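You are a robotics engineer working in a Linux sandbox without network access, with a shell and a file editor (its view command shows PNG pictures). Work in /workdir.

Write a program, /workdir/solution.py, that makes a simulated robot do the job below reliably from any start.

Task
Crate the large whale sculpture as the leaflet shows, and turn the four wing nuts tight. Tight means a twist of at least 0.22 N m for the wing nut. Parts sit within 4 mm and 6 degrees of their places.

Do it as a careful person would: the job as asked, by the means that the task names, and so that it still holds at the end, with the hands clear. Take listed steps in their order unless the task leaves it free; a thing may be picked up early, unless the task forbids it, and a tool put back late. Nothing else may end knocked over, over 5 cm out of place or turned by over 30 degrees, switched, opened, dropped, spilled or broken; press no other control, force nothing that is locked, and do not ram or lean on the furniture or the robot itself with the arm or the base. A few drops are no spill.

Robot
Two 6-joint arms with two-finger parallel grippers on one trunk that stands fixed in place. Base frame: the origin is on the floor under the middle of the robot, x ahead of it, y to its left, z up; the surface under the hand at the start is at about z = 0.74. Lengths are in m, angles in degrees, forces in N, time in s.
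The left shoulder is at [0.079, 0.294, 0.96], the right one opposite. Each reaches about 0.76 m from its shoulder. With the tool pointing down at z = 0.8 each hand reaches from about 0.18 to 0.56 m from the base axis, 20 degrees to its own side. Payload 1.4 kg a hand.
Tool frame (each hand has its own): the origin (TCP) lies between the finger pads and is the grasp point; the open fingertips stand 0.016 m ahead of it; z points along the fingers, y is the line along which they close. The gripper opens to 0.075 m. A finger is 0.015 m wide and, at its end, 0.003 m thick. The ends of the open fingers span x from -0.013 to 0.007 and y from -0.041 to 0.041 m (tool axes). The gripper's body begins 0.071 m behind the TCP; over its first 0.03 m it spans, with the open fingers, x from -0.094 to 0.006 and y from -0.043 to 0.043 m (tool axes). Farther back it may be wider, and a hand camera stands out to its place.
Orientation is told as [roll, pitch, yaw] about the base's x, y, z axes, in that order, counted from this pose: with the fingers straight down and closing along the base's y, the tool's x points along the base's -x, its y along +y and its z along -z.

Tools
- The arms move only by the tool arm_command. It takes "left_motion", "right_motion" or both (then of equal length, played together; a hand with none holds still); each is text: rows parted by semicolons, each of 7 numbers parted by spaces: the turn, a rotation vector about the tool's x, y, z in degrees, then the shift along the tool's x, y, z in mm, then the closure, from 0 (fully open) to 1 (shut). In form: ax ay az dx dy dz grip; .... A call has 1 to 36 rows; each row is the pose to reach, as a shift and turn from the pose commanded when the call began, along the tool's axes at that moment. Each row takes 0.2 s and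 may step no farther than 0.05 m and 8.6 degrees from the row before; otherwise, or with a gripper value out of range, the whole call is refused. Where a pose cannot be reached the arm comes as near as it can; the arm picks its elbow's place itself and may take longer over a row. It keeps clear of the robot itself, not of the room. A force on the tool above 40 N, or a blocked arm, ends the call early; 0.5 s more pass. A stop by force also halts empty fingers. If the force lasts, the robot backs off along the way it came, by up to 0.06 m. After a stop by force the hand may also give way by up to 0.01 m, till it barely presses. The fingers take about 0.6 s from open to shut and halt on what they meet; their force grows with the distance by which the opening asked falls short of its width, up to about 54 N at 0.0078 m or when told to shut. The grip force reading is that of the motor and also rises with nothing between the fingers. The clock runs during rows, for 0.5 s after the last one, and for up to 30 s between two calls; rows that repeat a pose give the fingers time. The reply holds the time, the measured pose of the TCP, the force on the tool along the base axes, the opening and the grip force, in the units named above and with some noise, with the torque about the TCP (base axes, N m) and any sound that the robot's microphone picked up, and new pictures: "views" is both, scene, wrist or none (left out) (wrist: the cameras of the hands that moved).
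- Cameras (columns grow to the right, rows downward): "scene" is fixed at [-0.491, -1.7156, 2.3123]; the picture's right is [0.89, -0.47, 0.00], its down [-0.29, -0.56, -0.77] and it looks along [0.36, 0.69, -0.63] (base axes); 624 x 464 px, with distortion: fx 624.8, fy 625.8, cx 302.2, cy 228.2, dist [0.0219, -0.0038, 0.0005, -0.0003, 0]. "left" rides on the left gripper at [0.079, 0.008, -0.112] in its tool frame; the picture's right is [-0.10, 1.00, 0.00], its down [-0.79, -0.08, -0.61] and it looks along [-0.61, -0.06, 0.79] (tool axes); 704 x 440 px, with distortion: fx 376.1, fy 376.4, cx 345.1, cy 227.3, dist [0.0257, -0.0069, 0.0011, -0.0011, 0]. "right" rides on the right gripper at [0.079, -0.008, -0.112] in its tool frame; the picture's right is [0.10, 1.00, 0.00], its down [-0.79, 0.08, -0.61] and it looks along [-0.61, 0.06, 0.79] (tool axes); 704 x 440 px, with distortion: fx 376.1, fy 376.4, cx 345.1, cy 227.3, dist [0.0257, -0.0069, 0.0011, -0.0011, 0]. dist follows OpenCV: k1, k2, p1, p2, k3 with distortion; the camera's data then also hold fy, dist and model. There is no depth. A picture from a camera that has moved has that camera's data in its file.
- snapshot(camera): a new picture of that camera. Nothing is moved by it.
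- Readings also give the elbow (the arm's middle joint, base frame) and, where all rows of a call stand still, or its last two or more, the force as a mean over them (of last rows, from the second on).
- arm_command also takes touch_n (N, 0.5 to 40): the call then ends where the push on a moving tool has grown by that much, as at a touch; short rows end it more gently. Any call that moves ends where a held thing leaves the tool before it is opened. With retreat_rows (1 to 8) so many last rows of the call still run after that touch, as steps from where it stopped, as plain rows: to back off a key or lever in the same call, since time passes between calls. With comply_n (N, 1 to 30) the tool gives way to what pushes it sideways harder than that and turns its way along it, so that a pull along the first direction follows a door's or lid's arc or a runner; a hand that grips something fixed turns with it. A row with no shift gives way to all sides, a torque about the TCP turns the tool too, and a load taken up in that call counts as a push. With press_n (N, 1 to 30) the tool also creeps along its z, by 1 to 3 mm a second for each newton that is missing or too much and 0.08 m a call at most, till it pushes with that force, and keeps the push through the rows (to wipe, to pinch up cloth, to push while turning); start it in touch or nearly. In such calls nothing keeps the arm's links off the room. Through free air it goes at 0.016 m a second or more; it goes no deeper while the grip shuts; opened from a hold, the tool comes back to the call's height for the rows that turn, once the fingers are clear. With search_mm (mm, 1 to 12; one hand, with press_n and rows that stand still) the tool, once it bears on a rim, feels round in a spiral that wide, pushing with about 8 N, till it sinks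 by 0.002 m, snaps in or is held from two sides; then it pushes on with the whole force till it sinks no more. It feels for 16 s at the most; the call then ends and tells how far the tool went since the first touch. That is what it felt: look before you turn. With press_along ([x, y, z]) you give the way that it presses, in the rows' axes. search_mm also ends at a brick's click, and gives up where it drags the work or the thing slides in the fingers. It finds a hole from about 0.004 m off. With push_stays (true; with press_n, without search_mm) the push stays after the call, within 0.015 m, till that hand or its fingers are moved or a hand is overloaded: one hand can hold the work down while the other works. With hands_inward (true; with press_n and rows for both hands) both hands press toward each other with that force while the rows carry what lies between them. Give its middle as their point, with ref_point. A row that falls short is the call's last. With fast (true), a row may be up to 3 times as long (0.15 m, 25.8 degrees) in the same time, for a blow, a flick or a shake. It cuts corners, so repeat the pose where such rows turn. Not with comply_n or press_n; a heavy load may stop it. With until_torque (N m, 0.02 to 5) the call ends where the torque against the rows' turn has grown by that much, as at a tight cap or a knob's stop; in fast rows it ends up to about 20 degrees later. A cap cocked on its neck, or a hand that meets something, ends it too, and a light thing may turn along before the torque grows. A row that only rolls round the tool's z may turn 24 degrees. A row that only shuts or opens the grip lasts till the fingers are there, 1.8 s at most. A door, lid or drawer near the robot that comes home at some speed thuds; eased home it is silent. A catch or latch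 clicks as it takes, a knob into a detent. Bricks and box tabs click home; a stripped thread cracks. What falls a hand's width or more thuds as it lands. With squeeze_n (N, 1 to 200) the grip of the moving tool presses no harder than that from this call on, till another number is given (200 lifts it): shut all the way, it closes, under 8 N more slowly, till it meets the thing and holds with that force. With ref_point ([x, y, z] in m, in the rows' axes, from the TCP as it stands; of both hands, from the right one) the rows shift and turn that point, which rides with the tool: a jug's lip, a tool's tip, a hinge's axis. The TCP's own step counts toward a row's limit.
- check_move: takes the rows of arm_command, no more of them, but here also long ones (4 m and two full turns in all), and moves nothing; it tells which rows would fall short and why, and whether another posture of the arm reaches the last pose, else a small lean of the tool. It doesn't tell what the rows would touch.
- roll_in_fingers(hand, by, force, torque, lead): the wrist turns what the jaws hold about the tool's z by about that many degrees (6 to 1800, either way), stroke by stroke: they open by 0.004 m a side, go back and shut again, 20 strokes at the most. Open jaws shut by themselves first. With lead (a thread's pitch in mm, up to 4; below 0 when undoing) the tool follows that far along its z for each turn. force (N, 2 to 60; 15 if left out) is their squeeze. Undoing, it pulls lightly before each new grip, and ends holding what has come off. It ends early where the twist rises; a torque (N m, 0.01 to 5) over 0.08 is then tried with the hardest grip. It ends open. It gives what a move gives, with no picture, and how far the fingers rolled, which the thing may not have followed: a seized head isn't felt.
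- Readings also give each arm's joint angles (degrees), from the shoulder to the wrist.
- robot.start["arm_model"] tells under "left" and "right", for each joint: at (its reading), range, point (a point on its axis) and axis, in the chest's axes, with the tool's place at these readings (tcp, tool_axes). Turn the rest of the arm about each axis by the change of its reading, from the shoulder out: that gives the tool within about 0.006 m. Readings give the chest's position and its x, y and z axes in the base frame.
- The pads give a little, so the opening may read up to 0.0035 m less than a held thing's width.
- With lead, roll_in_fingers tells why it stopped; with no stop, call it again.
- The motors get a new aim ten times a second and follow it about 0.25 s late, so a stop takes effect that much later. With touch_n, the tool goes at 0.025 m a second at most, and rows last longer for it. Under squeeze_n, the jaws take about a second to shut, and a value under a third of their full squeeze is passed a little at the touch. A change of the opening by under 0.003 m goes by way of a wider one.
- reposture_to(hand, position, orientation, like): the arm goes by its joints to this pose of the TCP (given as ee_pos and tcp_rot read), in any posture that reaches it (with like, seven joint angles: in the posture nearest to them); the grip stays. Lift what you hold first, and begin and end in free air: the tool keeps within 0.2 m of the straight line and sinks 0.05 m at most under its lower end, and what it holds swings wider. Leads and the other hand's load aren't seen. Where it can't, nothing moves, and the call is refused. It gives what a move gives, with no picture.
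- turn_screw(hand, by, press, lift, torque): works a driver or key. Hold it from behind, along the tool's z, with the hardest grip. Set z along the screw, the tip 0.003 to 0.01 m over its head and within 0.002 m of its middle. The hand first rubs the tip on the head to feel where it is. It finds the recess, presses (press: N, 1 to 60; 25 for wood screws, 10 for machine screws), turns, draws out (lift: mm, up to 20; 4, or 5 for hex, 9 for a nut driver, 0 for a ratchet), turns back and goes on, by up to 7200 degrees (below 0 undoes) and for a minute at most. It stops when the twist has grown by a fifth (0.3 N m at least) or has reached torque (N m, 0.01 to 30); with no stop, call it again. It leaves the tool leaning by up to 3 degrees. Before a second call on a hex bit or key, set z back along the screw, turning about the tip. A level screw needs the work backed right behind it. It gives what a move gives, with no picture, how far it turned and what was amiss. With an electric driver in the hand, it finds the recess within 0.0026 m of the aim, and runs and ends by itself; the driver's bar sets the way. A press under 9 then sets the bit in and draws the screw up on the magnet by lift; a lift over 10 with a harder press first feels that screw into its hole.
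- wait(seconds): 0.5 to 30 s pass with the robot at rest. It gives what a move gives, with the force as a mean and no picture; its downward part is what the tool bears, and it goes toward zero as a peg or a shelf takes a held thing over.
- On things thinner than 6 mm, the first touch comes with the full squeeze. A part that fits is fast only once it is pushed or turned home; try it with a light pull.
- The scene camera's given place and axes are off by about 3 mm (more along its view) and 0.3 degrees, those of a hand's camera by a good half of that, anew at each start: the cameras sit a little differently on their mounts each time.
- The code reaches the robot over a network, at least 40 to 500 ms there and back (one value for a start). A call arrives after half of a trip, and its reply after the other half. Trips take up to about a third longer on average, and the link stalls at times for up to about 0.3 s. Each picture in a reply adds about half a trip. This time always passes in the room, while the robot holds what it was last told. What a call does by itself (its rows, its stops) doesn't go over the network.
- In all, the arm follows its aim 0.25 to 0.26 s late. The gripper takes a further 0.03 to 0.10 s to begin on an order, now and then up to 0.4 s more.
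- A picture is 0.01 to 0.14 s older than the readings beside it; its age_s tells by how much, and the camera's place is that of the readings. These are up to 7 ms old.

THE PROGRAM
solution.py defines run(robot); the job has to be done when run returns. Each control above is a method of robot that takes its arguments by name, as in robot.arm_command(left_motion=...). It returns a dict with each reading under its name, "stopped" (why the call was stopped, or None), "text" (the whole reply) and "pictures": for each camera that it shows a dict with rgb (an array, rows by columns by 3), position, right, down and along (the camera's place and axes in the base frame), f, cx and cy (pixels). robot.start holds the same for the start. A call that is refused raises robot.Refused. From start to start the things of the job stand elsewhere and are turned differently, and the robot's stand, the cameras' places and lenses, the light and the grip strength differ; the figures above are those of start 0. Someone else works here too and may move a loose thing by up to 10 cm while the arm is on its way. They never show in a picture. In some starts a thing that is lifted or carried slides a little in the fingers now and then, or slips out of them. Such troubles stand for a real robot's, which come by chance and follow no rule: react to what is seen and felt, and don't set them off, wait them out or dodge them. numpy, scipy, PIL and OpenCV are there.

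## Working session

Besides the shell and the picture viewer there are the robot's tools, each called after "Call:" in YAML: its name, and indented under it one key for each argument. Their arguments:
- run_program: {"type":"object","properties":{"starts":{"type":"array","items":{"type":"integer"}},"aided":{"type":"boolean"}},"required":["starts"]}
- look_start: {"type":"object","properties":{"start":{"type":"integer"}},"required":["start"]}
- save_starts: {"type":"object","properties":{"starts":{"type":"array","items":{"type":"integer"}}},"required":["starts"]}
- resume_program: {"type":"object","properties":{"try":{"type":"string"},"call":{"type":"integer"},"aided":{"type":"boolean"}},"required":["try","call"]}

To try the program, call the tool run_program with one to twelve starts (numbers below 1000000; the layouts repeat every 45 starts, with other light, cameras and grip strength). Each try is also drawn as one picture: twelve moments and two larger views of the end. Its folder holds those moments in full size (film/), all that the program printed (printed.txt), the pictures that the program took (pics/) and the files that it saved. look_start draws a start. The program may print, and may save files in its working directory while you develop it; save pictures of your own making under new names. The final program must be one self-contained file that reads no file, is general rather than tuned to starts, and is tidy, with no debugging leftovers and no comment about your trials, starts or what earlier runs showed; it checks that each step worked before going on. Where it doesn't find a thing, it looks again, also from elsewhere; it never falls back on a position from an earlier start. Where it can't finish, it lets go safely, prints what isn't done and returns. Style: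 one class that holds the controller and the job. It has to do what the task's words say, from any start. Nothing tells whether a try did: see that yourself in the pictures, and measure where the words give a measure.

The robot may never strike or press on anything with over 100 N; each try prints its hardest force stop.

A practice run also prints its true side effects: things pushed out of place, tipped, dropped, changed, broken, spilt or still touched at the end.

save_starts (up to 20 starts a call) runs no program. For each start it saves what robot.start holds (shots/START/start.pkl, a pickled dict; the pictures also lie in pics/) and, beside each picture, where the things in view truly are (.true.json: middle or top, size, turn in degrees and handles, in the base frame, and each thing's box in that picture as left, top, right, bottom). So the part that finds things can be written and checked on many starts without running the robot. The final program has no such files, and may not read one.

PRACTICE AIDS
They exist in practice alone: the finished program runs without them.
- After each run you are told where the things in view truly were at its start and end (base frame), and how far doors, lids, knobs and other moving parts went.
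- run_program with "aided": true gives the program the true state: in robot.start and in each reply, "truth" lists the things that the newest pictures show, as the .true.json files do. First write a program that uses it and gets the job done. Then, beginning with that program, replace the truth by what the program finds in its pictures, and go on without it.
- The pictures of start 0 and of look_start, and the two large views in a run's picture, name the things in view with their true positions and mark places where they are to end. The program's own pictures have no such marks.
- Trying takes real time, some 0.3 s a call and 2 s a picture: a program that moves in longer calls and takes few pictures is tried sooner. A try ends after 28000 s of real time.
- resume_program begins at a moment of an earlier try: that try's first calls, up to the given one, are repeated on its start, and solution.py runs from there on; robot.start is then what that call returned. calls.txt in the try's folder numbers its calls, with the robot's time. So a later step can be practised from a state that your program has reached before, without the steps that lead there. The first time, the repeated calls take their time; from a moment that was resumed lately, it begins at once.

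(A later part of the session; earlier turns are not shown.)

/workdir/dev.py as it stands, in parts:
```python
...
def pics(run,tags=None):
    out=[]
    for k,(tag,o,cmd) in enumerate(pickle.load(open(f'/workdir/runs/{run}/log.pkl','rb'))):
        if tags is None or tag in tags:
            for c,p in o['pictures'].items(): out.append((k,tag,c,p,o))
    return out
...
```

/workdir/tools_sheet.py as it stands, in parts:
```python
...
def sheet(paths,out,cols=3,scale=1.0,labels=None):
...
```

```bash
cd /workdir && cat ba.py t_base2.py t_parts1.py solution.py tools_sheet.py tools_lay.py
```

```text
from dev import *
import scipy.sparse as sp
def bundle(views,build,par,sig,camsig=(5,2),reaches=(4,3,2,2,2),camprior=None,verbose=True):
    """views: View with .T in world; build(par dict)->[(shape,pose)]; sig: dict of prior sd of free params"""
    names=list(sig); n=len(names); p0=dict(par); par=dict(par); T0=[v.T for v in views]; I=np.eye(4)
    for reach in reaches:
        parts=build(par)
        alts=[build({**par,k:par[k]+1e-4}) for k in names]
        H=np.diag([1/sig[k]**2 for k in names]); g=np.array([(p0[k]-par[k])/sig[k]**2 for k in names]); store=[];tot=0;cnt=0
        for v,Ta in zip(views,T0):
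            eye=v.T[:3,3]
            def raw(parts):
                L=[s.seen_from(apply(inv(P),eye)) for s,P in parts]
                return np.vstack([apply(P,a[0]) for a,(s,P) in zip(L,parts)]),np.vstack([a[1]@P[:3,:3].T for a,(s,P) in zip(L,parts)])
            X,tan=raw(parts); idx=np.flatnonzero(v.shows(v.project(X))&(apply(inv(v.T),X)[:,2]>0.02))
            for s,P in parts: idx=idx[~s.hides(apply(inv(P),eye),apply(inv(P),X[idx]))]
            pri=np.linalg.inv(spread(*camsig))
            if len(idx)<5: store.append(None); continue
            D=[]
            for a in alts:
                Y=raw(a)[0]; D.append((Y[idx]-X[idx])/1e-4 if Y.shape==X.shape else np.zeros((len(idx),3)))
            X,tan=X[idx],tan[idx]
            uv,nr,ln=v.trace(X,tan,I); gap,wt=v.feel(uv,nr,reach)
            C=apply(inv(v.T),X); gc=np.c_[nr*v.f,-(nr*v.f*C[:,:2]).sum(1)/C[:,2]]/C[:,2:]
            Jc=-np.c_[gc,np.cross(C,gc)]; gw=gc@v.T[:3,:3].T
            Jp=np.stack([(d*gw).sum(1) for d in D],1) if n else np.zeros((len(idx),0))
            w=np.minimum(ln/1.5,1)*wt/(1+(gap/(0.35*reach))**2)**2
            Hcc=Jc.T@(Jc*w[:,None])+pri; Hcp=Jc.T@(Jp*w[:,None]); gcv=Jc.T@(w*gap)-pri@offset(Ta,v.T)
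            Hi=np.linalg.inv(Hcc); H+=Jp.T@(Jp*w[:,None])-Hcp.T@Hi@Hcp; g+=Jp.T@(w*gap)-Hcp.T@Hi@gcv
            store.append((Hi,Hcp,gcv)); tot+=(w*gap**2).sum();cnt+=w.sum(); v.info=Hcc-pri
        d=np.linalg.solve(H,g) if n else np.zeros(0)
        for k,x in zip(names,d): par[k]+=x*1.3
        for v,s in zip(views,store):
            if s: v.T=nudge(v.T,1.3*s[0]@(s[2]-s[1]@d))
        if verbose: print('rms',np.sqrt(tot/cnt),cnt)
    sd=np.sqrt(np.diag(np.linalg.inv(H)))
    if verbose: print({k:(round(float(par[k]),2),round(float(s),2)) for k,s in zip(names,sd)})
    return par
from ba import *
def base(p):
    s=Shape(3); s.prism(rectangle(p['w'],p['l']),-p['t'],0); s.block(rectangle(p['w'],p['l']),-p['t'],-p['sd']-1)
    def pocket(R,d):
        s.rim(R,0,hollow=True)
        for a,b in zip(R,np.roll(R,-1,0)):
            n=unit(np.array([a[1]-b[1],b[0]-a[0],0])); n=unit(n-0.45*EZ); s.edge((*a,-d),(*b,-d),n,n)
    for x in(-p['rx'],p['rx']):
        for y in(-p['ry'],p['ry']):
            pocket(rectangle(p['s'],p['s'],x,y),p['sd']); s.rod((x,y,0),(x,y,85),p['r']); s.rod((x,y,88),(x,y,108),p['r2']); s.block(circle(2.4,x,y,6),0,110)
            s.rim(circle(2.2,x,y,6),p['h'],hollow=True)
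    for y in(p['y1'],p['y2']): pocket(rectangle(p['cl'],p['cw'],0,y),p['cd'])
    return [(s,np.eye(4))]
if __name__=='__main__':
  res=pickle.load(open('tmp/base0.pkl','rb'))
  V=[]
  for k,tag,h,p,o in pics('007_start7',['base']):
    v=View(p); rough_mask(v,h); v.T=inv(res[k]); V.append(v); v.k=k
  par=dict(w=166,l=276,t=10,sd=4,rx=62.5,ry=117.5,s=29,r=2.6,r2=2.9,h=112,y1=21.7,y2=-64,cl=59,cw=17,cd=4)
  par=bundle(V,base,par,{k:1 for k in par if k!='l'},camsig=(20,5),reaches=(8,6,5,4,3,3,2,2,2,2,2))
  pickle.dump(({v.k:(v.T,v.info) for v in V},par),open('tmp/base1.pkl','wb'))
  sheet([draw(v,[(base(par),np.eye(4),(),(255,0,255))],2,(100,0,560,280)) for v in [V[i] for i in (1,4,7,20)]],'tmp/a.png',2)
from ba import *
import t_base2
from tools_lay import things
cams,B=pickle.load(open('tmp/cams7.pkl','rb'))
bp=pickle.load(open('tmp/base1.pkl','rb'))[1]; bp={k:v*1.0065 for k,v in bp.items()}
BASE=t_base2.base(bp)[0][0]
def post(p):
    s=Shape(2); a=p['pw']/2; g=p['gw']/2; d=a-p['gd']; H=p['ph']
    O=np.array([(-a,-a),(a,-a),(a,-g),(d,-g),(d,g),(a,g),(a,a),(g,a),(g,d),(-g,d),(-g,a),(-a,a)])
    s.prism(O,0,H,bevel=p['pb']); s.rim(circle(p['hr']),H,hollow=True)
    s.block([(-a,-a),(d,-a),(d,d),(-a,d)],0,H-1)
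    for R in([(d-1,-a),(a,-a),(a,-g),(d-1,-g)],[(-a,d-1),(-g,d-1),(-g,a),(-a,a)],[(g,g),(a,g),(a,a),(g,a)]): s.block(R,0,H-1)
    return s
def upright(outline,t,pitch=2.5):
    s=Shape(pitch); s.prism(outline,-t/2,t/2); R=np.array([[1,0,0],[0,0,-1],[0,1,0.]])
    for k in range(4): s.edges[:,3*k:3*k+3]=s.edges[:,3*k:3*k+3]@R.T
    return s
def slab(s,O,t): s.solid([(x,y,z) for x,z in O for y in(-t/2,t/2)])
def cradle(p):
    a=p['cl']/2;H=p['ch'];v=p['cv'];z=p['cz']
    s=upright([(-a,0),(a,0),(a,H),(v,H),(0,z),(-v,H),(-a,H)],p['ct'],2)
    for m in(1,-1): slab(s,[(-m,0),(a*m,0),(a*m,H),(v*m,H),(-m,z-1)],p['ct'])
    return s
def slat(p,L):
    a=L/2;H=p['sh'];e=a-p['se'];lo,hi=p['slo'],p['shi']
    s=upright([(-a,0),(a,0),(a,H),(e,H),(e,hi),(-e,hi),(-e,H),(-a,H)],p['st'],3)
    slab(s,rectangle(L,hi,0,hi/2),p['st'])
    for m in(1,-1): slab(s,rectangle(p['se'],H,m*(a+e)/2,H/2),p['st'])
    return s
def rack(p,L):
    s=Shape(4); O=rectangle(L+p['rl'],p['rw']); s.prism(O,0,p['rh']); s.block(O,0,p['rh']); return s
def lid(p):
    s=Shape(4); t=p['lt']; O=rectangle(p['ll'],p['lw']); s.prism(O,0,t)
    for m in(1,-1):
        s.rim(rectangle(p['wl'],p['ww'],0,m*p['wy']),t,hollow=True)
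        for n in(1,-1): s.rim(circle(p['lh'],m*p['hx'],n*p['hy'],8),t,hollow=True)
    s.block(O,0,t); Hh=rectangle(p['bw'],p['bl']); s.prism(Hh,t,p['bh']); s.block(Hh,t,p['bh'])
    return s
par=dict(pw=28,gw=9,gd=6.5,ph=95,pb=0.6,hr=3.8,cl=58,ch=36,cv=19,cz=20,ct=16,sh=44,se=13,slo=6,shi=38,st=8,L1=220,L2=110,rl=0,rw=134,rh=14,lt=8,ll=272,lw=162,wl=190,ww=22,wy=31,lh=4,hx=118,hy=63,bw=20,bl=130,bh=32,tz=740,sz=6)
TH=[t for t in things(7) if 'whale' not in t['name'] and 'nut' not in t['name']]
for i,t in enumerate(TH): par.update({f'x{i}':t['centre'][0]*1000,f'y{i}':t['centre'][1]*1000-4,f'a{i}':t['yaw']})
from functools import lru_cache
@lru_cache(64)
def shp(name,key):
    p=dict(key)
    return {'corner post':post,'foam cradle':cradle,'long slat':lambda p:slat(p,p['L1']),'short slat':lambda p:slat(p,p['L2']),'crate lid':lid,'r1':lambda p:rack(p,220),'r2':lambda p:rack(p,110)}[name](p)
DIM=list(par)[:37]
def build(p):
    key=tuple((k,p[k]) for k in DIM); out=[(BASE,B)]
    for i,t in enumerate(TH): out.append((shp(t['name'],key),flat(p[f'x{i}']*MM,p[f'y{i}']*MM,(p['tz']+(p['sz'] if 'slat' in t['name'] else 0))*MM,p[f'a{i}']*DEG)))
    for n,r in(('long slat','r1'),('short slat','r2')):
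        m=np.mean([[p[f'x{i}'],p[f'y{i}'],p[f'a{i}']] for i,t in enumerate(TH) if t['name']==n],0); out.append((shp(r,key),flat(m[0]*MM,m[1]*MM,p['tz']*MM,m[2]*DEG)))
    return out
V=[]
for k,tag,h,p,o in pics('007_start7'):
    if k>0: v=View(p);rough_mask(v,h);v.T=cams[k];v.k=k; V.append(v)
if __name__=='__main__':
    import os
    if len(sys.argv)>1:
        par,Ts=pickle.load(open('tmp/parts1.pkl','rb'))
        for v in V: v.T=Ts[v.k]
        par.update(eval(sys.argv[1]))
        par=bundle(V,build,par,{k:1 for k in par},camsig=(1,0.2),reaches=(4,3,3,2,2))
    else:
        par=bundle(V,build,par,{k:2 for k in par if k not in DIM or k=='tz'},camsig=(1,0.2),reaches=(6,5,4))
    pickle.dump((par,{v.k:v.T for v in V}),open('tmp/parts1.pkl','wb'))
    sheet([draw(v,[(build(par),np.eye(4),(),(255,0,255))],1.4,(0,0,704,260),flip=True) for v in V if v.k in(24,26,47,66,41,88,97,89)],'tmp/a.png',2)
import os,sys,time
sys.path.insert(0,'/workdir')
from explib import *
def run(robot):
    x=X(robot); rng=np.random.default_rng(0)
    park={'left':[0.3,0.5,1.02],'right':[0.3,-0.5,1.02]}
    def views(h,target,n,dist,zmin,tag,spread=0.0):
        got=[]
        for k in range(5000):
            R=Rot.from_euler('zyx',[0,0,0]).as_matrix()@rpy(rng.uniform(-20,20),rng.uniform(-55,10),0)
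            R=rot(2,np.radians(rng.uniform(-70,70)+25*SIDE[h]))@R
            p=viewpose(h,np.array(target)+np.r_[rng.uniform(-spread,spread,2),0],R,rng.uniform(*dist))
            if ok(h,p,R,4) and p[2]>zmin and p[0]>0.22 and (p+R@CAMP[h])[0]>0.2: got.append((p,R))
            if len(got)==n: break
        for p,R in got:
            q0=ik(h,*x.cmd[h])[0]; q=ik(h,p,R)[0]
            if min(p[2],x.cmd[h][0][2])<0.94:
                a,Ra=x.cmd[h]
                if a[2]<0.95: x.go(h,[a[0],a[1],0.95],Ra) if ok(h,np.array([a[0],a[1],0.95]),Ra) else None
                if p[2]<0.95 and ok(h,np.array([p[0],p[1],0.95]),R): x.goj(h,[p[0],p[1],0.95],R)
            x.goj(h,p,R,hold=2,views='wrist',tag=tag)
    x.goj('left',park['left'],rpy(0,0,0))
    base=[0.46,-0.02,0.76]
    views('right',base,18,(0.33,0.45),0.95,'base',0.04)
    views('right',[0.503,-0.21,0.82],4,(0.17,0.22),0.87,'post')
    views('right',[0.365,-0.21,0.745],4,(0.18,0.24),0.85,'nut')
    views('right',[0.527,-0.43,0.75],4,(0.3,0.4),0.86,'lid')
    x.goj('right',park['right'],rpy(0,0,0))
    views('left',base,14,(0.33,0.45),0.95,'base',0.04)
    views('left',[0.586,0.155,0.76],4,(0.17,0.22),0.81,'cradle')
    views('left',[0.628,0.326,0.76],4,(0.2,0.25),0.82,'whale')
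    views('left',[0.35,0.437,0.77],4,(0.2,0.25),0.82,'short')
    views('left',[0.38,0.233,0.77],3,(0.26,0.3),0.82,'long')
    x.save()
import sys,cv2,numpy as np
def sheet(paths,out,cols=3,scale=1.0,labels=None):
    ims=[cv2.imread(p) if isinstance(p,str) else p for p in paths]
    h=max(i.shape[0] for i in ims);w=max(i.shape[1] for i in ims)
    rows=(len(ims)+cols-1)//cols
    S=np.zeros((rows*h,cols*w,3),np.uint8)
    for k,i in enumerate(ims):
        i=i.copy()
        if labels: cv2.putText(i,str(labels[k]),(5,20),0,0.7,(255,255,0),2)
        S[k//cols*h:k//cols*h+i.shape[0],k%cols*w:k%cols*w+i.shape[1]]=i
    if scale!=1: S=cv2.resize(S,None,fx=scale,fy=scale,interpolation=cv2.INTER_AREA if scale<1 else cv2.INTER_CUBIC)
    cv2.imwrite(out,S)
import json,glob,pickle,numpy as np
def things(i):
    out=[]
    for c in ['scene','left','right']:
        for t in json.load(open(f'shots/{i}/pics/000_{c}.true.json'))['things']:
            if not any(o['name']==t['name'] and o['centre']==t['centre'] for o in out): out.append(t)
    return out
if __name__=='__main__':
    names=set()
    for i in list(range(45)):
        T=things(i)
        for t in T: names.add((t['name'],tuple(t['size']),tuple(k for k in t)))
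        s=pickle.load(open(f'shots/{i}/start.pkl','rb'))
        f=lambda n:' '.join(f"({t['centre'][0]:.2f},{t['centre'][1]:.2f},{t['yaw']:.0f}{'' if not t['tilt'] else ' TILT%d'%t['tilt']})" for t in T if t['name']==n)
        print(i,'cam',s['pictures']['scene']['position'].round(2),s['pictures']['scene']['rgb'].shape[:2],round(s['pictures']['scene']['f']),'chest',s['chest position'],s['pictures']['left']['rgb'].shape[:2],round(s['pictures']['left']['f']))
        print('   P',f('corner post'),'| C',f('foam cradle'),'| W',f('large whale sculpture'),'| L',f('crate lid'))
    for n in names: print(n)
```

View /workdir/start0/pics/000_scene.png

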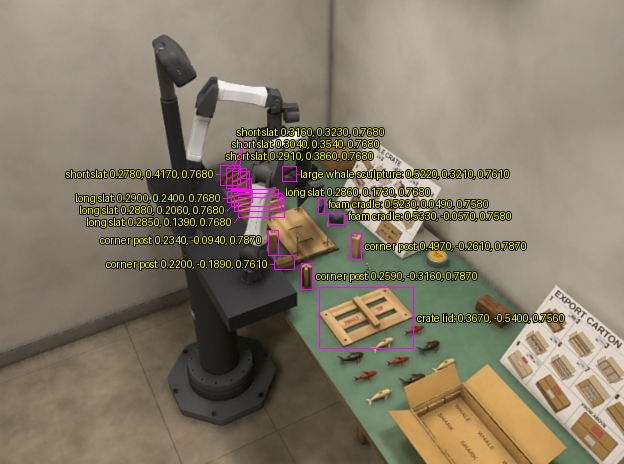

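```bash
cd /workdir && ls runs/007_start7 runs/007_start7/pics | head -100; cat shots/7/pics/000_scene.true.json | head -60; python3 tools_lay.py | head -100
```

```text
runs/007_start7:
calls.txt
film
film.png
log.pkl
pics
printed.txt
solution.py

runs/007_start7/pics:
000_left.json
000_left.png
000_right.json
000_right.png
000_scene.json
000_scene.png
002_right.json
002_right.png
004_right.json
004_right.png
005_right.json
005_right.png
007_right.json
007_right.png
008_right.json
008_right.png
010_right.json
010_right.png
011_right.json
011_right.png
012_right.json
012_right.png
014_right.json
014_right.png
015_right.json
015_right.png
016_right.json
016_right.png
018_right.json
018_right.png
019_right.json
019_right.png
020_right.json
020_right.png
022_right.json
022_right.png
023_right.json
023_right.png
025_right.json
025_right.png
026_right.json
026_right.png
029_right.json
029_right.png
033_right.json
033_right.png
036_right.json
036_right.png
037_right.json
037_right.png
040_right.json
040_right.png
044_right.json
044_right.png
048_right.json
048_right.png
052_right.json
052_right.png
056_right.json
056_right.png
059_right.json
059_right.png
063_right.json
063_right.png
066_right.json
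066_right.png
068_left.json
068_left.png
070_left.json
070_left.png
071_left.json
071_left.png
073_left.json
073_left.png
074_left.json
074_left.png
076_left.json
076_left.png
077_left.json
077_left.png
078_left.json
078_left.png
080_left.json
080_left.png
081_left.json
081_left.png
082_left.json
082_left.png
083_left.json
083_left.png
{"time_s": 0.0, "things": [{"name": "foam cradle", "centre": [0.586, 0.155, 0.758], "size": [0.058, 0.016, 0.036], "yaw": 105.0, "tilt": 0, "foot_top_z": [0.74, 0.776], "box": [239, 173, 263, 188]}, {"name": "foam cradle", "centre": [0.623, -0.034, 0.758], "size": [0.058, 0.016, 0.036], "yaw": -82.0, "tilt": 0, "foot_top_z": [0.74, 0.776], "box": [313, 164, 336, 176]}, {"name": "large whale sculpture", "centre": [0.628, 0.326, 0.761], "size": [0.166, 0.1, 0.041], "yaw": -22.0, "tilt": 0, "foot_top_z": [0.74, 0.781], "box": [158, 134, 208, 191]}, {"name": "corner post", "centre": [0.503, -0.21, 0.787], "size": [0.028, 0.028, 0.095], "yaw": -33.0, "tilt": 0, "foot_top_z": [0.74, 0.835], "box": [383, 203, 402, 227]}, {"name": "corner post", "centre": [0.306, -0.102, 0.787], "size": [0.028, 0.028, 0.095], "yaw": -180.0, "tilt": 0, "foot_top_z": [0.74, 0.835], "box": [340, 281, 354, 299]}, {"name": "corner post", "centre": [0.609, -0.173, 0.787], "size": [0.028, 0.028, 0.095], "yaw": -91.0, "tilt": 0, "foot_top_z": [0.74, 0.835], "box": [371, 162, 387, 185]}, {"name": "corner post", "centre": [0.584, -0.236, 0.787], "size": [0.028, 0.028, 0.095], "yaw": -9.0, "tilt": 0, "foot_top_z": [0.74, 0.835], "box": [394, 172, 412, 196]}, {"name": "long slat", "centre": [0.382, 0.284, 0.768], "size": [0.22, 0.008, 0.044], "yaw": -2.0, "tilt": 0, "foot_top_z": [0.746, 0.79], "box": [185, 259, 195, 298]}, {"name": "long slat", "centre": [0.381, 0.25, 0.768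], "size": [0.22, 0.008, 0.044], "yaw": -2.0, "tilt": 0, "foot_top_z": [0.746, 0.79], "box": [199, 254, 209, 300]}, {"name": "long slat", "centre": [0.38, 0.216, 0.768], "size": [0.22, 0.008, 0.044], "yaw": -2.0, "tilt": 0, "foot_top_z": [0.746, 0.79], "box": [213, 232, 226, 301]}, {"name": "long slat", "centre": [0.379, 0.182, 0.768], "size": [0.22, 0.008, 0.044], "yaw": -2.0, "tilt": 0, "foot_top_z": [0.746, 0.79], "box": [226, 215, 241, 302]}, {"name": "short slat", "centre": [0.345, 0.487, 0.768], "size": [0.11, 0.008, 0.044], "yaw": 6.0, "tilt": 0, "foot_top_z": [0.746, 0.79], "box": [106, 241, 115, 288]}, {"name": "short slat", "centre": [0.349, 0.454, 0.768], "size": [0.11, 0.008, 0.044], "yaw": 6.0, "tilt": 0, "foot_top_z": [0.746, 0.79], "box": [120, 241, 128, 287]}, {"name": "short slat", "centre": [0.352, 0.42, 0.768], "size": [0.11, 0.008, 0.044], "yaw": 6.0, "tilt": 0, "foot_top_z": [0.746, 0.79], "box": [133, 240, 142, 283]}, {"name": "short slat", "centre": [0.356, 0.386, 0.768], "size": [0.11, 0.008, 0.044], "yaw": 6.0, "tilt": 0, "foot_top_z": [0.746, 0.79], "box": [148, 239, 155, 259]}, {"name": "crate lid", "centre": [0.527, -0.43, 0.756], "size": [0.272, 0.162, 0.032], "yaw": 104.0, "tilt": 0, "foot_top_z": [0.74, 0.772], "box": [416, 175, 526, 255]}]}0 cam [-0.49 -1.72  2.31] (464, 624) 625 chest [0.0, 0.0002, 0.9601] (440, 704) 376
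   P (0.22,-0.19,0 TILT82) (0.26,-0.32,-165) (0.23,-0.09,-15) (0.50,-0.26,44) | C (0.52,0.05,-131) (0.53,-0.06,141) | W (0.52,0.32,130) | L (0.37,-0.54,0)
1 cam [ 0.05 -0.91  1.53] (464, 624) 571 chest [0.0, 0.0, 0.96] (440, 704) 376
   P (0.28,-0.20,169) (0.34,-0.35,6) (0.23,-0.24,-3) (0.28,-0.37,163) | C (0.52,-0.40,-135) (0.54,-0.07,78) | W (0.54,0.10,-169) | L (0.46,-0.56,-4)
2 cam [ 0.06 -0.89  2.07] (464, 624) 625 chest [-0.0, -0.0, 0.9601] (440, 704) 376
   P (0.65,-0.22,-64) (0.54,-0.39,78) (0.30,-0.23,170) (0.65,-0.08,16) | C (0.63,-0.16,-172) (0.70,-0.12,-102) | W (0.60,0.17,44) | L (0.56,-0.56,175)
3 cam [-0.06 -0.79  1.57] (464, 624) 547 chest [0.0001, -0.0001, 0.96] (440, 704) 376
   P (0.29,-0.28,153) (0.42,-0.35,-130) (0.52,-0.35,71) (0.24,-0.42,-150) | C (0.57,-0.15,25) (0.56,-0.07,59) | W (0.57,0.06,-169) | L (0.48,-0.54,2)
4 cam [-0.18 -0.94  2.33] (464, 624) 625 chest [0.0003, 0.0001, 0.96] (440, 704) 376
   P (0.38,-0.37,-31) (0.44,-0.27,110) (0.68,-0.12,-80) (0.69,0.03,25) | C (0.64,-0.20,-104) (0.52,-0.29,167) | W (0.68,0.16,12) | L (0.57,-0.48,2)
5 cam [ 0.15 -0.82  1.7 ] (464, 624) 443 chest [-0.0001, 0.0001, 0.9599] (440, 704) 376
   P (0.23,-0.35,44) (0.46,-0.31,81) (0.35,-0.32,167) (0.25,-0.26,-73) | C (0.57,-0.20,-139) (0.57,-0.30,-11) | W (0.52,0.30,-85) | L (0.48,-0.54,91)
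6 cam [-0.4  -0.85  2.24] (464, 624) 625 chest [0.0, -0.0, 0.9599] (440, 704) 376
   P (0.32,-0.15,39) (0.64,-0.05,114) (0.38,-0.15,119) (0.44,-0.24,2) | C (0.69,0.05,-91) (0.66,-0.14,129) | W (0.67,0.38,64) | L (0.65,-0.38,-86)
7 cam [ 0.07 -0.01  2.3 ] (464, 624) 625 chest [0.0, 0.0, 0.9601] (440, 704) 376
   P (0.50,-0.21,-33) (0.31,-0.10,-180) (0.61,-0.17,-91) (0.58,-0.24,-9) | C (0.59,0.15,105) (0.62,-0.03,-82) | W (0.63,0.33,-22) | L (0.53,-0.43,104)
8 cam [-0.49 -1.07  2.02] (464, 624) 625 chest [0.0, 0.0002, 0.96] (440, 704) 376
   P (0.43,-0.20,-114) (0.34,-0.24,93) (0.58,-0.34,-77) (0.61,-0.14,56) | C (0.56,0.03,168) (0.53,-0.17,77) | W (0.60,0.34,-160) | L (0.37,-0.46,-179)
9 cam [-0.57 -1.24  1.82] (464, 624) 625 chest [0.0002, -0.0, 0.96] (440, 704) 376
   P (0.26,-0.18,165) (0.53,-0.16,78) (0.41,-0.26,-178) (0.65,-0.27,35) | C (0.53,0.19,92) (0.58,-0.00,114) | W (0.57,0.34,-106) | L (0.38,-0.47,171)
10 cam [-0.04 -0.77  1.66] (464, 624) 542 chest [-0.0001, -0.0, 0.9599] (440, 704) 376
   P (0.37,-0.36,-38) (0.29,-0.21,-60) (0.32,-0.11,146) (0.51,-0.40,173) | C (0.63,-0.17,57) (0.61,-0.26,-101) | W (0.68,0.20,-90) | L (0.41,-0.59,-160)
11 cam [-0.04 -0.94  1.44] (464, 624) 554 chest [-0.0, -0.0, 0.9599] (440, 704) 376
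   P (0.28,-0.30,123) (0.27,-0.18,106) (0.60,-0.18,114) (0.63,-0.30,153) | C (0.66,0.03,-93) (0.62,-0.09,-55) | W (0.63,0.22,-169) | L (0.42,-0.54,-151)
12 cam [ 0.06 -0.88  1.46] (464, 624) 561 chest [-0.0001, -0.0001, 0.9599] (440, 704) 376
   P (0.58,-0.38,-54) (0.64,-0.41,-2) (0.51,-0.34,73) (0.41,-0.36,165) | C (0.67,-0.25,-174) (0.69,-0.35,-165) | W (0.66,0.09,104) | L (0.47,-0.57,11)
13 cam [0.07 0.12 2.21] (464, 624) 625 chest [-0.0001, 0.0, 0.9598] (440, 704) 376
   P (0.27,-0.43,-53) (0.38,-0.36,97) (0.58,-0.36,129) (0.63,-0.42,-47) | C (0.61,0.03,107) (0.57,-0.21,-93) | W (0.66,0.19,-110) | L (0.49,-0.57,5)
14 cam [ 0.03 -0.83  1.43] (464, 624) 557 chest [-0.0, -0.0, 0.9601] (440, 704) 376
   P (0.28,-0.07,48) (0.56,-0.23,172) (0.56,-0.05,76) (0.62,-0.29,-118) | C (0.56,-0.12,-86) (0.49,-0.30,13) | W (0.62,0.29,-110) | L (0.49,-0.42,-178)
15 cam [ 0.13 -0.81  1.66] (464, 624) 493 chest [-0.0001, -0.0002, 0.9599] (440, 704) 376
   P (0.25,-0.18,13) (0.36,-0.37,69) (0.23,-0.49,46) (0.64,-0.26,9) | C (0.49,0.07,-180) (0.48,-0.36,-119) | W (0.62,0.20,136) | L (0.47,-0.53,-169)
16 cam [ 0.34 -0.4   1.91] (464, 624) 449 chest [-0.0001, -0.0, 0.9599] (440, 704) 376
   P (0.43,-0.18,46) (0.40,-0.28,-128) (0.43,0.03,86) (0.76,-0.15,-3) | C (0.67,0.14,-15) (0.72,-0.21,59) | W (0.76,0.30,77) | L (0.53,-0.48,-27)
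17 cam [ 0.03 -0.83  1.56] (464, 624) 557 chest [0.0, 0.0001, 0.9601] (440, 704) 376
   P (0.39,-0.28,-147) (0.28,-0.44,103) (0.58,-0.13,88) (0.29,-0.20,-150) | C (0.67,0.08,-56) (0.53,-0.28,-14) | W (0.62,0.23,7) | L (0.59,-0.44,-2)
18 cam [ 0.26 -0.85  1.48] (464, 624) 490 chest [-0.0, -0.0002, 0.96] (440, 704) 376
   P (0.53,-0.25,62) (0.38,-0.17,-78) (0.71,-0.30,169) (0.41,-0.26,126) | C (0.72,-0.04,138) (0.69,0.11,85) | W (0.69,0.26,-81) | L (0.51,-0.41,-166)
19 cam [-0.67 -1.69  2.25] (464, 624) 625 chest [-0.0, -0.0001, 0.9601] (440, 704) 376
   P (0.26,-0.30,117) (0.58,-0.40,-111) (0.55,-0.26,28) (0.36,-0.42,143) | C (0.56,-0.15,67) (0.57,-0.05,88) | W (0.56,0.12,-80) | L (0.41,-0.58,9)
20 cam [ 0.17 -0.98  1.61] (464, 624) 550 chest [0.0, 0.0001, 0.9599] (440, 704) 376
   P (0.54,-0.23,28) (0.23,-0.49,-68) (0.64,-0.18,-12) (0.58,-0.28,139) | C (0.51,0.05,-48) (0.58,-0.04,-40) | W (0.61,0.21,113) | L (0.54,-0.55,165)
21 cam [ 0.12 -0.79  1.55] (464, 624) 434 chest [-0.0001, -0.0, 0.9599] (440, 704) 376
   P (0.58,0.02,-145) (0.53,-0.43,20) (0.47,-0.25,-148) (0.31,-0.19,39) | C (0.58,0.15,59) (0.55,-0.10,-112) | W (0.66,0.37,-94) | L (0.34,-0.46,167)
22 cam [0.26 0.12 1.94] (464, 624) 473 chest [-0.0, -0.0, 0.96] (440, 704) 376
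   P (0.32,-0.36,110) (0.41,-0.30,131) (0.68,-0.21,-11) (0.67,-0.16,81) | C (0.68,-0.00,168) (0.68,-0.29,116) | W (0.66,0.20,-80) | L (0.58,-0.53,-155)
23 cam [-0.19 -1.55  1.86] (464, 624) 625 chest [-0.0002, 0.0001, 0.96] (440, 704) 376
   P (0.67,-0.28,153) (0.39,-0.24,35) (0.32,-0.24,167) (0.59,-0.29,116) | C (0.63,0.10,120) (0.67,-0.10,-12) | W (0.66,0.25,-91) | L (0.56,-0.53,28)
24 cam [ 0.1  -1.19  1.74] (464, 624) 625 chest [-0.0001, -0.0001, 0.9601] (440, 704) 376
   P (0.67,-0.51,-70) (0.38,-0.36,-4) (0.57,-0.35,-68) (0.66,-0.16,-9) | C (0.62,-0.24,95) (0.31,-0.29,-158) | W (0.66,0.13,176) | L (0.44,-0.58,-4)
25 cam [-0.64 -1.28  1.85] (464, 624) 625 chest [-0.0002, 0.0001, 0.9597] (440, 704) 376
   P (0.34,-0.46,42) (0.44,-0.34,-122) (0.64,-0.06,84) (0.71,-0.28,-82) | C (0.71,-0.35,-158) (0.70,-0.10,108) | W (0.68,0.23,-142) | L (0.61,-0.55,42)
26 cam [-0.07 -0.98  1.45] (464, 624) 550 chest [-0.0001, -0.0001, 0.9601] (440, 704) 376
   P (0.27,-0.21,-81) (0.26,-0.26,99) (0.45,-0.33,-58) (0.58,-0.07,160) | C (0.63,0.00,10) (0.67,-0.18,40) | W (0.61,0.24,-81) | L (0.51,-0.53,137)
27 cam [ 0.13 -1.16  1.78] (464, 624) 625 chest [0.0, 0.0, 0.9598] (440, 704) 376
   P (0.55,-0.36,61) (0.43,-0.29,-30) (0.38,-0.23,-106) (0.65,-0.17,-171) | C (0.68,0.04,39) (0.75,-0.41,-112) | W (0.64,0.28,173) | L (0.49,-0.54,-89)
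28 cam [-0.52 -1.37  1.8 ] (464, 624) 625 chest [-0.0, -0.0, 0.9599] (440, 704) 376
   P (0.49,-0.29,-165) (0.43,-0.34,-168) (0.29,-0.34,50) (0.65,-0.36,-77) | C (0.59,0.03,49) (0.59,-0.21,-72) | W (0.61,0.24,-72) | L (0.48,-0.54,-16)
29 cam [-0.1  -0.88  1.51] (464, 624) 473 chest [0.0, 0.0, 0.96] (440, 704) 376
   P (0.56,-0.38,-159) (0.63,-0.31,37) (0.61,-0.38,-92) (0.32,-0.30,7) | C (0.57,0.05,-12) (0.39,-0.35,25) | W (0.67,0.18,-118) | L (0.55,-0.60,162)
30 cam [-0.01 -1.15  1.78] (464, 624) 625 chest [0.0, 0.0001, 0.9601] (440, 704) 376
   P (0.64,-0.11,108) (0.58,-0.28,102) (0.44,-0.27,121) (0.68,-0.24,21) | C (0.69,0.12,140) (0.68,0.03,-75) | W (0.69,0.27,-9) | L (0.65,-0.48,-140)
31 cam [-0.07 -0.94  1.49] (464, 624) 514 chest [0.0, -0.0, 0.96] (440, 704) 376
   P (0.50,-0.39,-24) (0.33,-0.39,-132) (0.66,-0.30,-101) (0.37,-0.33,138) | C (0.68,0.00,57) (0.67,-0.44,48) | W (0.66,0.17,-111) | L (0.56,-0.60,165)
32 cam [-0.32 -0.94  2.32] (464, 624) 625 chest [-0.0001, -0.0, 0.96] (440, 704) 376
   P (0.32,-0.27,153) (0.65,-0.28,-107) (0.63,-0.22,-136) | C (0.59,-0.08,104) (0.66,-0.09,-131) | W (0.66,0.22,-145) | L (0.49,-0.55,-21)
33 cam [-0.38 -1.42  1.98] (464, 624) 625 chest [-0.0002, -0.0002, 0.9598] (440, 704) 376
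   P (0.54,-0.33,150) (0.37,-0.44,-86) (0.21,-0.26,178) (0.51,-0.08,-86) | C (0.56,0.00,25) (0.51,-0.19,-89) | W (0.55,0.17,-68) | L (0.45,-0.58,5)
34 cam [ 0.27 -0.64  1.73] (464, 624) 421 chest [-0.0002, 0.0001, 0.9601] (440, 704) 376
   P (0.41,-0.18,-136) (0.63,-0.25,95) (0.72,0.06,162) (0.76,-0.12,-151) | C (0.72,-0.20,149) (0.70,-0.09,24) | W (0.69,0.32,163) | L (0.50,-0.44,-147)
35 cam [ 0.05 -0.22  2.27] (464, 624) 625 chest [-0.0002, -0.0002, 0.9601] (440, 704) 376
   P (0.65,-0.31,-80) (0.34,-0.44,128) (0.68,-0.38,31) (0.51,-0.37,-52) | C (0.64,-0.12,119) (0.69,-0.22,172) | W (0.65,0.17,136) | L (0.54,-0.62,1)
36 cam [-0.64 -1.17  1.9 ] (464, 624) 625 chest [0.0001, 0.0001, 0.96] (440, 704) 376
   P (0.59,-0.34,107) (0.30,-0.40,0) (0.66,-0.35,-41) (0.58,-0.07,146) | C (0.65,0.02,28) (0.66,-0.13,-17) | W (0.65,0.19,127) | L (0.49,-0.50,-167)
37 cam [ 0.08 -0.92  1.46] (464, 624) 534 chest [-0.0002, 0.0001, 0.9599] (440, 704) 376
   P (0.53,-0.20,-43) (0.29,-0.19,107) (0.35,-0.29,-164) (0.64,-0.34,-137) | C (0.60,-0.25,149) (0.51,0.06,178) | W (0.58,0.25,21) | L (0.41,-0.48,84)
38 cam [ 0.09 -0.91  1.99] (464, 624) 625 chest [-0.0, 0.0, 0.9602] (440, 704) 376
   P (0.35,-0.39,94) (0.66,-0.24,-133) (0.62,-0.35,-92) (0.62,-0.13,62) | C (0.58,-0.11,88) (0.46,-0.37,37) | W (0.65,0.05,90) | L (0.47,-0.54,-174)
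39 cam [-0.08 -0.94  1.5 ] (464, 624) 532 chest [0.0001, 0.0002, 0.96] (440, 704) 376
   P (0.26,-0.26,-175) (0.28,-0.04,40) (0.28,-0.41,-75) (0.62,-0.22,-42) | C (0.58,-0.09,170) (0.55,0.07,-154) | W (0.60,0.20,-99) | L (0.47,-0.53,-44)
40 cam [ 0.03 -1.19  1.81] (464, 624) 625 chest [0.0001, -0.0001, 0.9599] (440, 704) 376
   P (0.34,-0.30,-84) (0.30,-0.24,-40) (0.67,-0.31,-152) (0.46,-0.35,141) | C (0.63,-0.06,98) (0.60,-0.31,58) | W (0.66,0.17,166) | L (0.47,-0.56,-146)
41 cam [ 0.08 -0.88  1.56] (464, 624) 625 chest [-0.0001, -0.0001, 0.9599] (440, 704) 376
   P (0.22,0.01,-19) (0.30,-0.37,-160) (0.58,-0.11,69) (0.48,-0.21,36) | C (0.55,-0.04,160) (0.55,-0.21,62) | W (0.56,0.28,-99) | L (0.51,-0.47,166)
42 cam [-0.2  -0.97  2.32] (464, 624) 625 chest [-0.0002, 0.0001, 0.96] (440, 704) 376
   P (0.61,-0.30,179) (0.31,-0.25,150) (0.49,-0.23,92) (0.48,-0.34,-175) | C (0.53,0.14,-106) (0.59,0.09,37) | W (0.59,0.32,20) | L (0.39,-0.48,-7)
43 cam [ 0.18 -1.13  1.82] (464, 624) 625 chest [-0.0, -0.0001, 0.9602] (440, 704) 376
   P (0.62,-0.30,-146) (0.44,-0.24,-28) (0.37,-0.16,101) (0.66,-0.22,105) | C (0.67,0.12,-145) (0.69,-0.02,-37) | W (0.66,0.38,-146) | L (0.57,-0.53,178)
44 cam [ 0.25 -0.92  1.52] (464, 624) 544 chest [0.0001, -0.0002, 0.9599] (440, 704) 376
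   P (0.66,-0.10,131) (0.31,-0.19,-126) (0.57,-0.26,-80) (0.73,-0.12,-6) | C (0.70,0.01,-142) (0.71,0.10,-91) | W (0.64,0.34,123) | L (0.52,-0.49,11)
('large whale sculpture', (0.166, 0.1, 0.041), ('name', 'centre', 'size', 'yaw', 'tilt', 'foot_top_z', 'box'))
('long slat', (0.22, 0.008, 0.044), ('name', 'centre', 'size', 'yaw', 'tilt', 'foot_top_z'))
('wing nut', (0.036, 0.016, 0.019), ('name', 'centre', 'size', 'yaw', 'tilt', 'foot_top_z', 'box'))
('corner post', (0.028, 0.028, 0.095), ('name', 'centre', 'size', 'yaw', 'tilt', 'foot_top_z'))
('long slat', (0.22, 0.008, 0.044), ('name', 'centre', 'size', 'yaw', 'tilt', 'foot_top_z', 'box'))
('corner post', (0.028, 0.028, 0.095), ('name', 'centre', 'size', 'yaw', 'tilt', 'foot_top_z', 'box'))
('short slat', (0.11, 0.008, 0.044), ('name', 'centre', 'size', 'yaw', 'tilt', 'foot_top_z'))
('foam cradle', (0.058, 0.016, 0.036), ('name', 'centre', 'size', 'yaw', 'tilt', 'foot_top_z'))
('short slat', (0.11, 0.008, 0.044), ('name', 'centre', 'size', 'yaw', 'tilt', 'foot_top_z', 'box'))
('foam cradle', (0.058, 0.016, 0.036), ('name', 'centre', 'size', 'yaw', 'tilt', 'foot_top_z', 'box'))
```

```bash
cd /workdir && ls tmp && cat > t_x.py <<'E'
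from dev import *
P={k:(tag,h,p) for k,tag,h,p,o in pics('007_start7') if k>0}
for k,(tag,h,p) in P.items(): print(k,tag,h,end='; ')
ks=[k for k in P if P[k][0] in('short','long')]
sheet([np.ascontiguousarray(P[k][2]['rgb'][:280,:,::-1][::-1,::-1]) for k in ks[:8]],'tmp/a.png',2,1.3,labels=ks)
E
python3 t_x.py
```

```text
a.png
b.png
base0.pkl
base1.pkl
cams7.pkl
mean_left.png
mean_right.png
parts1.pkl
top0.png
top1.png
top2.png
2 base right; 3 base right; 4 base right; 5 base right; 6 base right; 7 base right; 8 base right; 9 base right; 10 base right; 11 base right; 12 base right; 13 base right; 14 base right; 15 base right; 16 base right; 17 base right; 18 base right; 19 base right; 21 post right; 24 post right; 26 post right; 27 post right; 29 nut right; 32 nut right; 35 nut right; 38 nut right; 41 lid right; 44 lid right; 47 lid right; 49 lid right; 51 base left; 52 base left; 53 base left; 54 base left; 55 base left; 56 base left; 57 base left; 58 base left; 59 base left; 60 base left; 61 base left; 62 base left; 63 base left; 64 base left; 66 cradle left; 68 cradle left; 70 cradle left; 73 cradle left; 76 whale left; 79 whale left; 82 whale left; 85 whale left; 87 short left; 88 short left; 89 short left; 91 short left; 94 long left; 97 long left; 100 long left; 
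```

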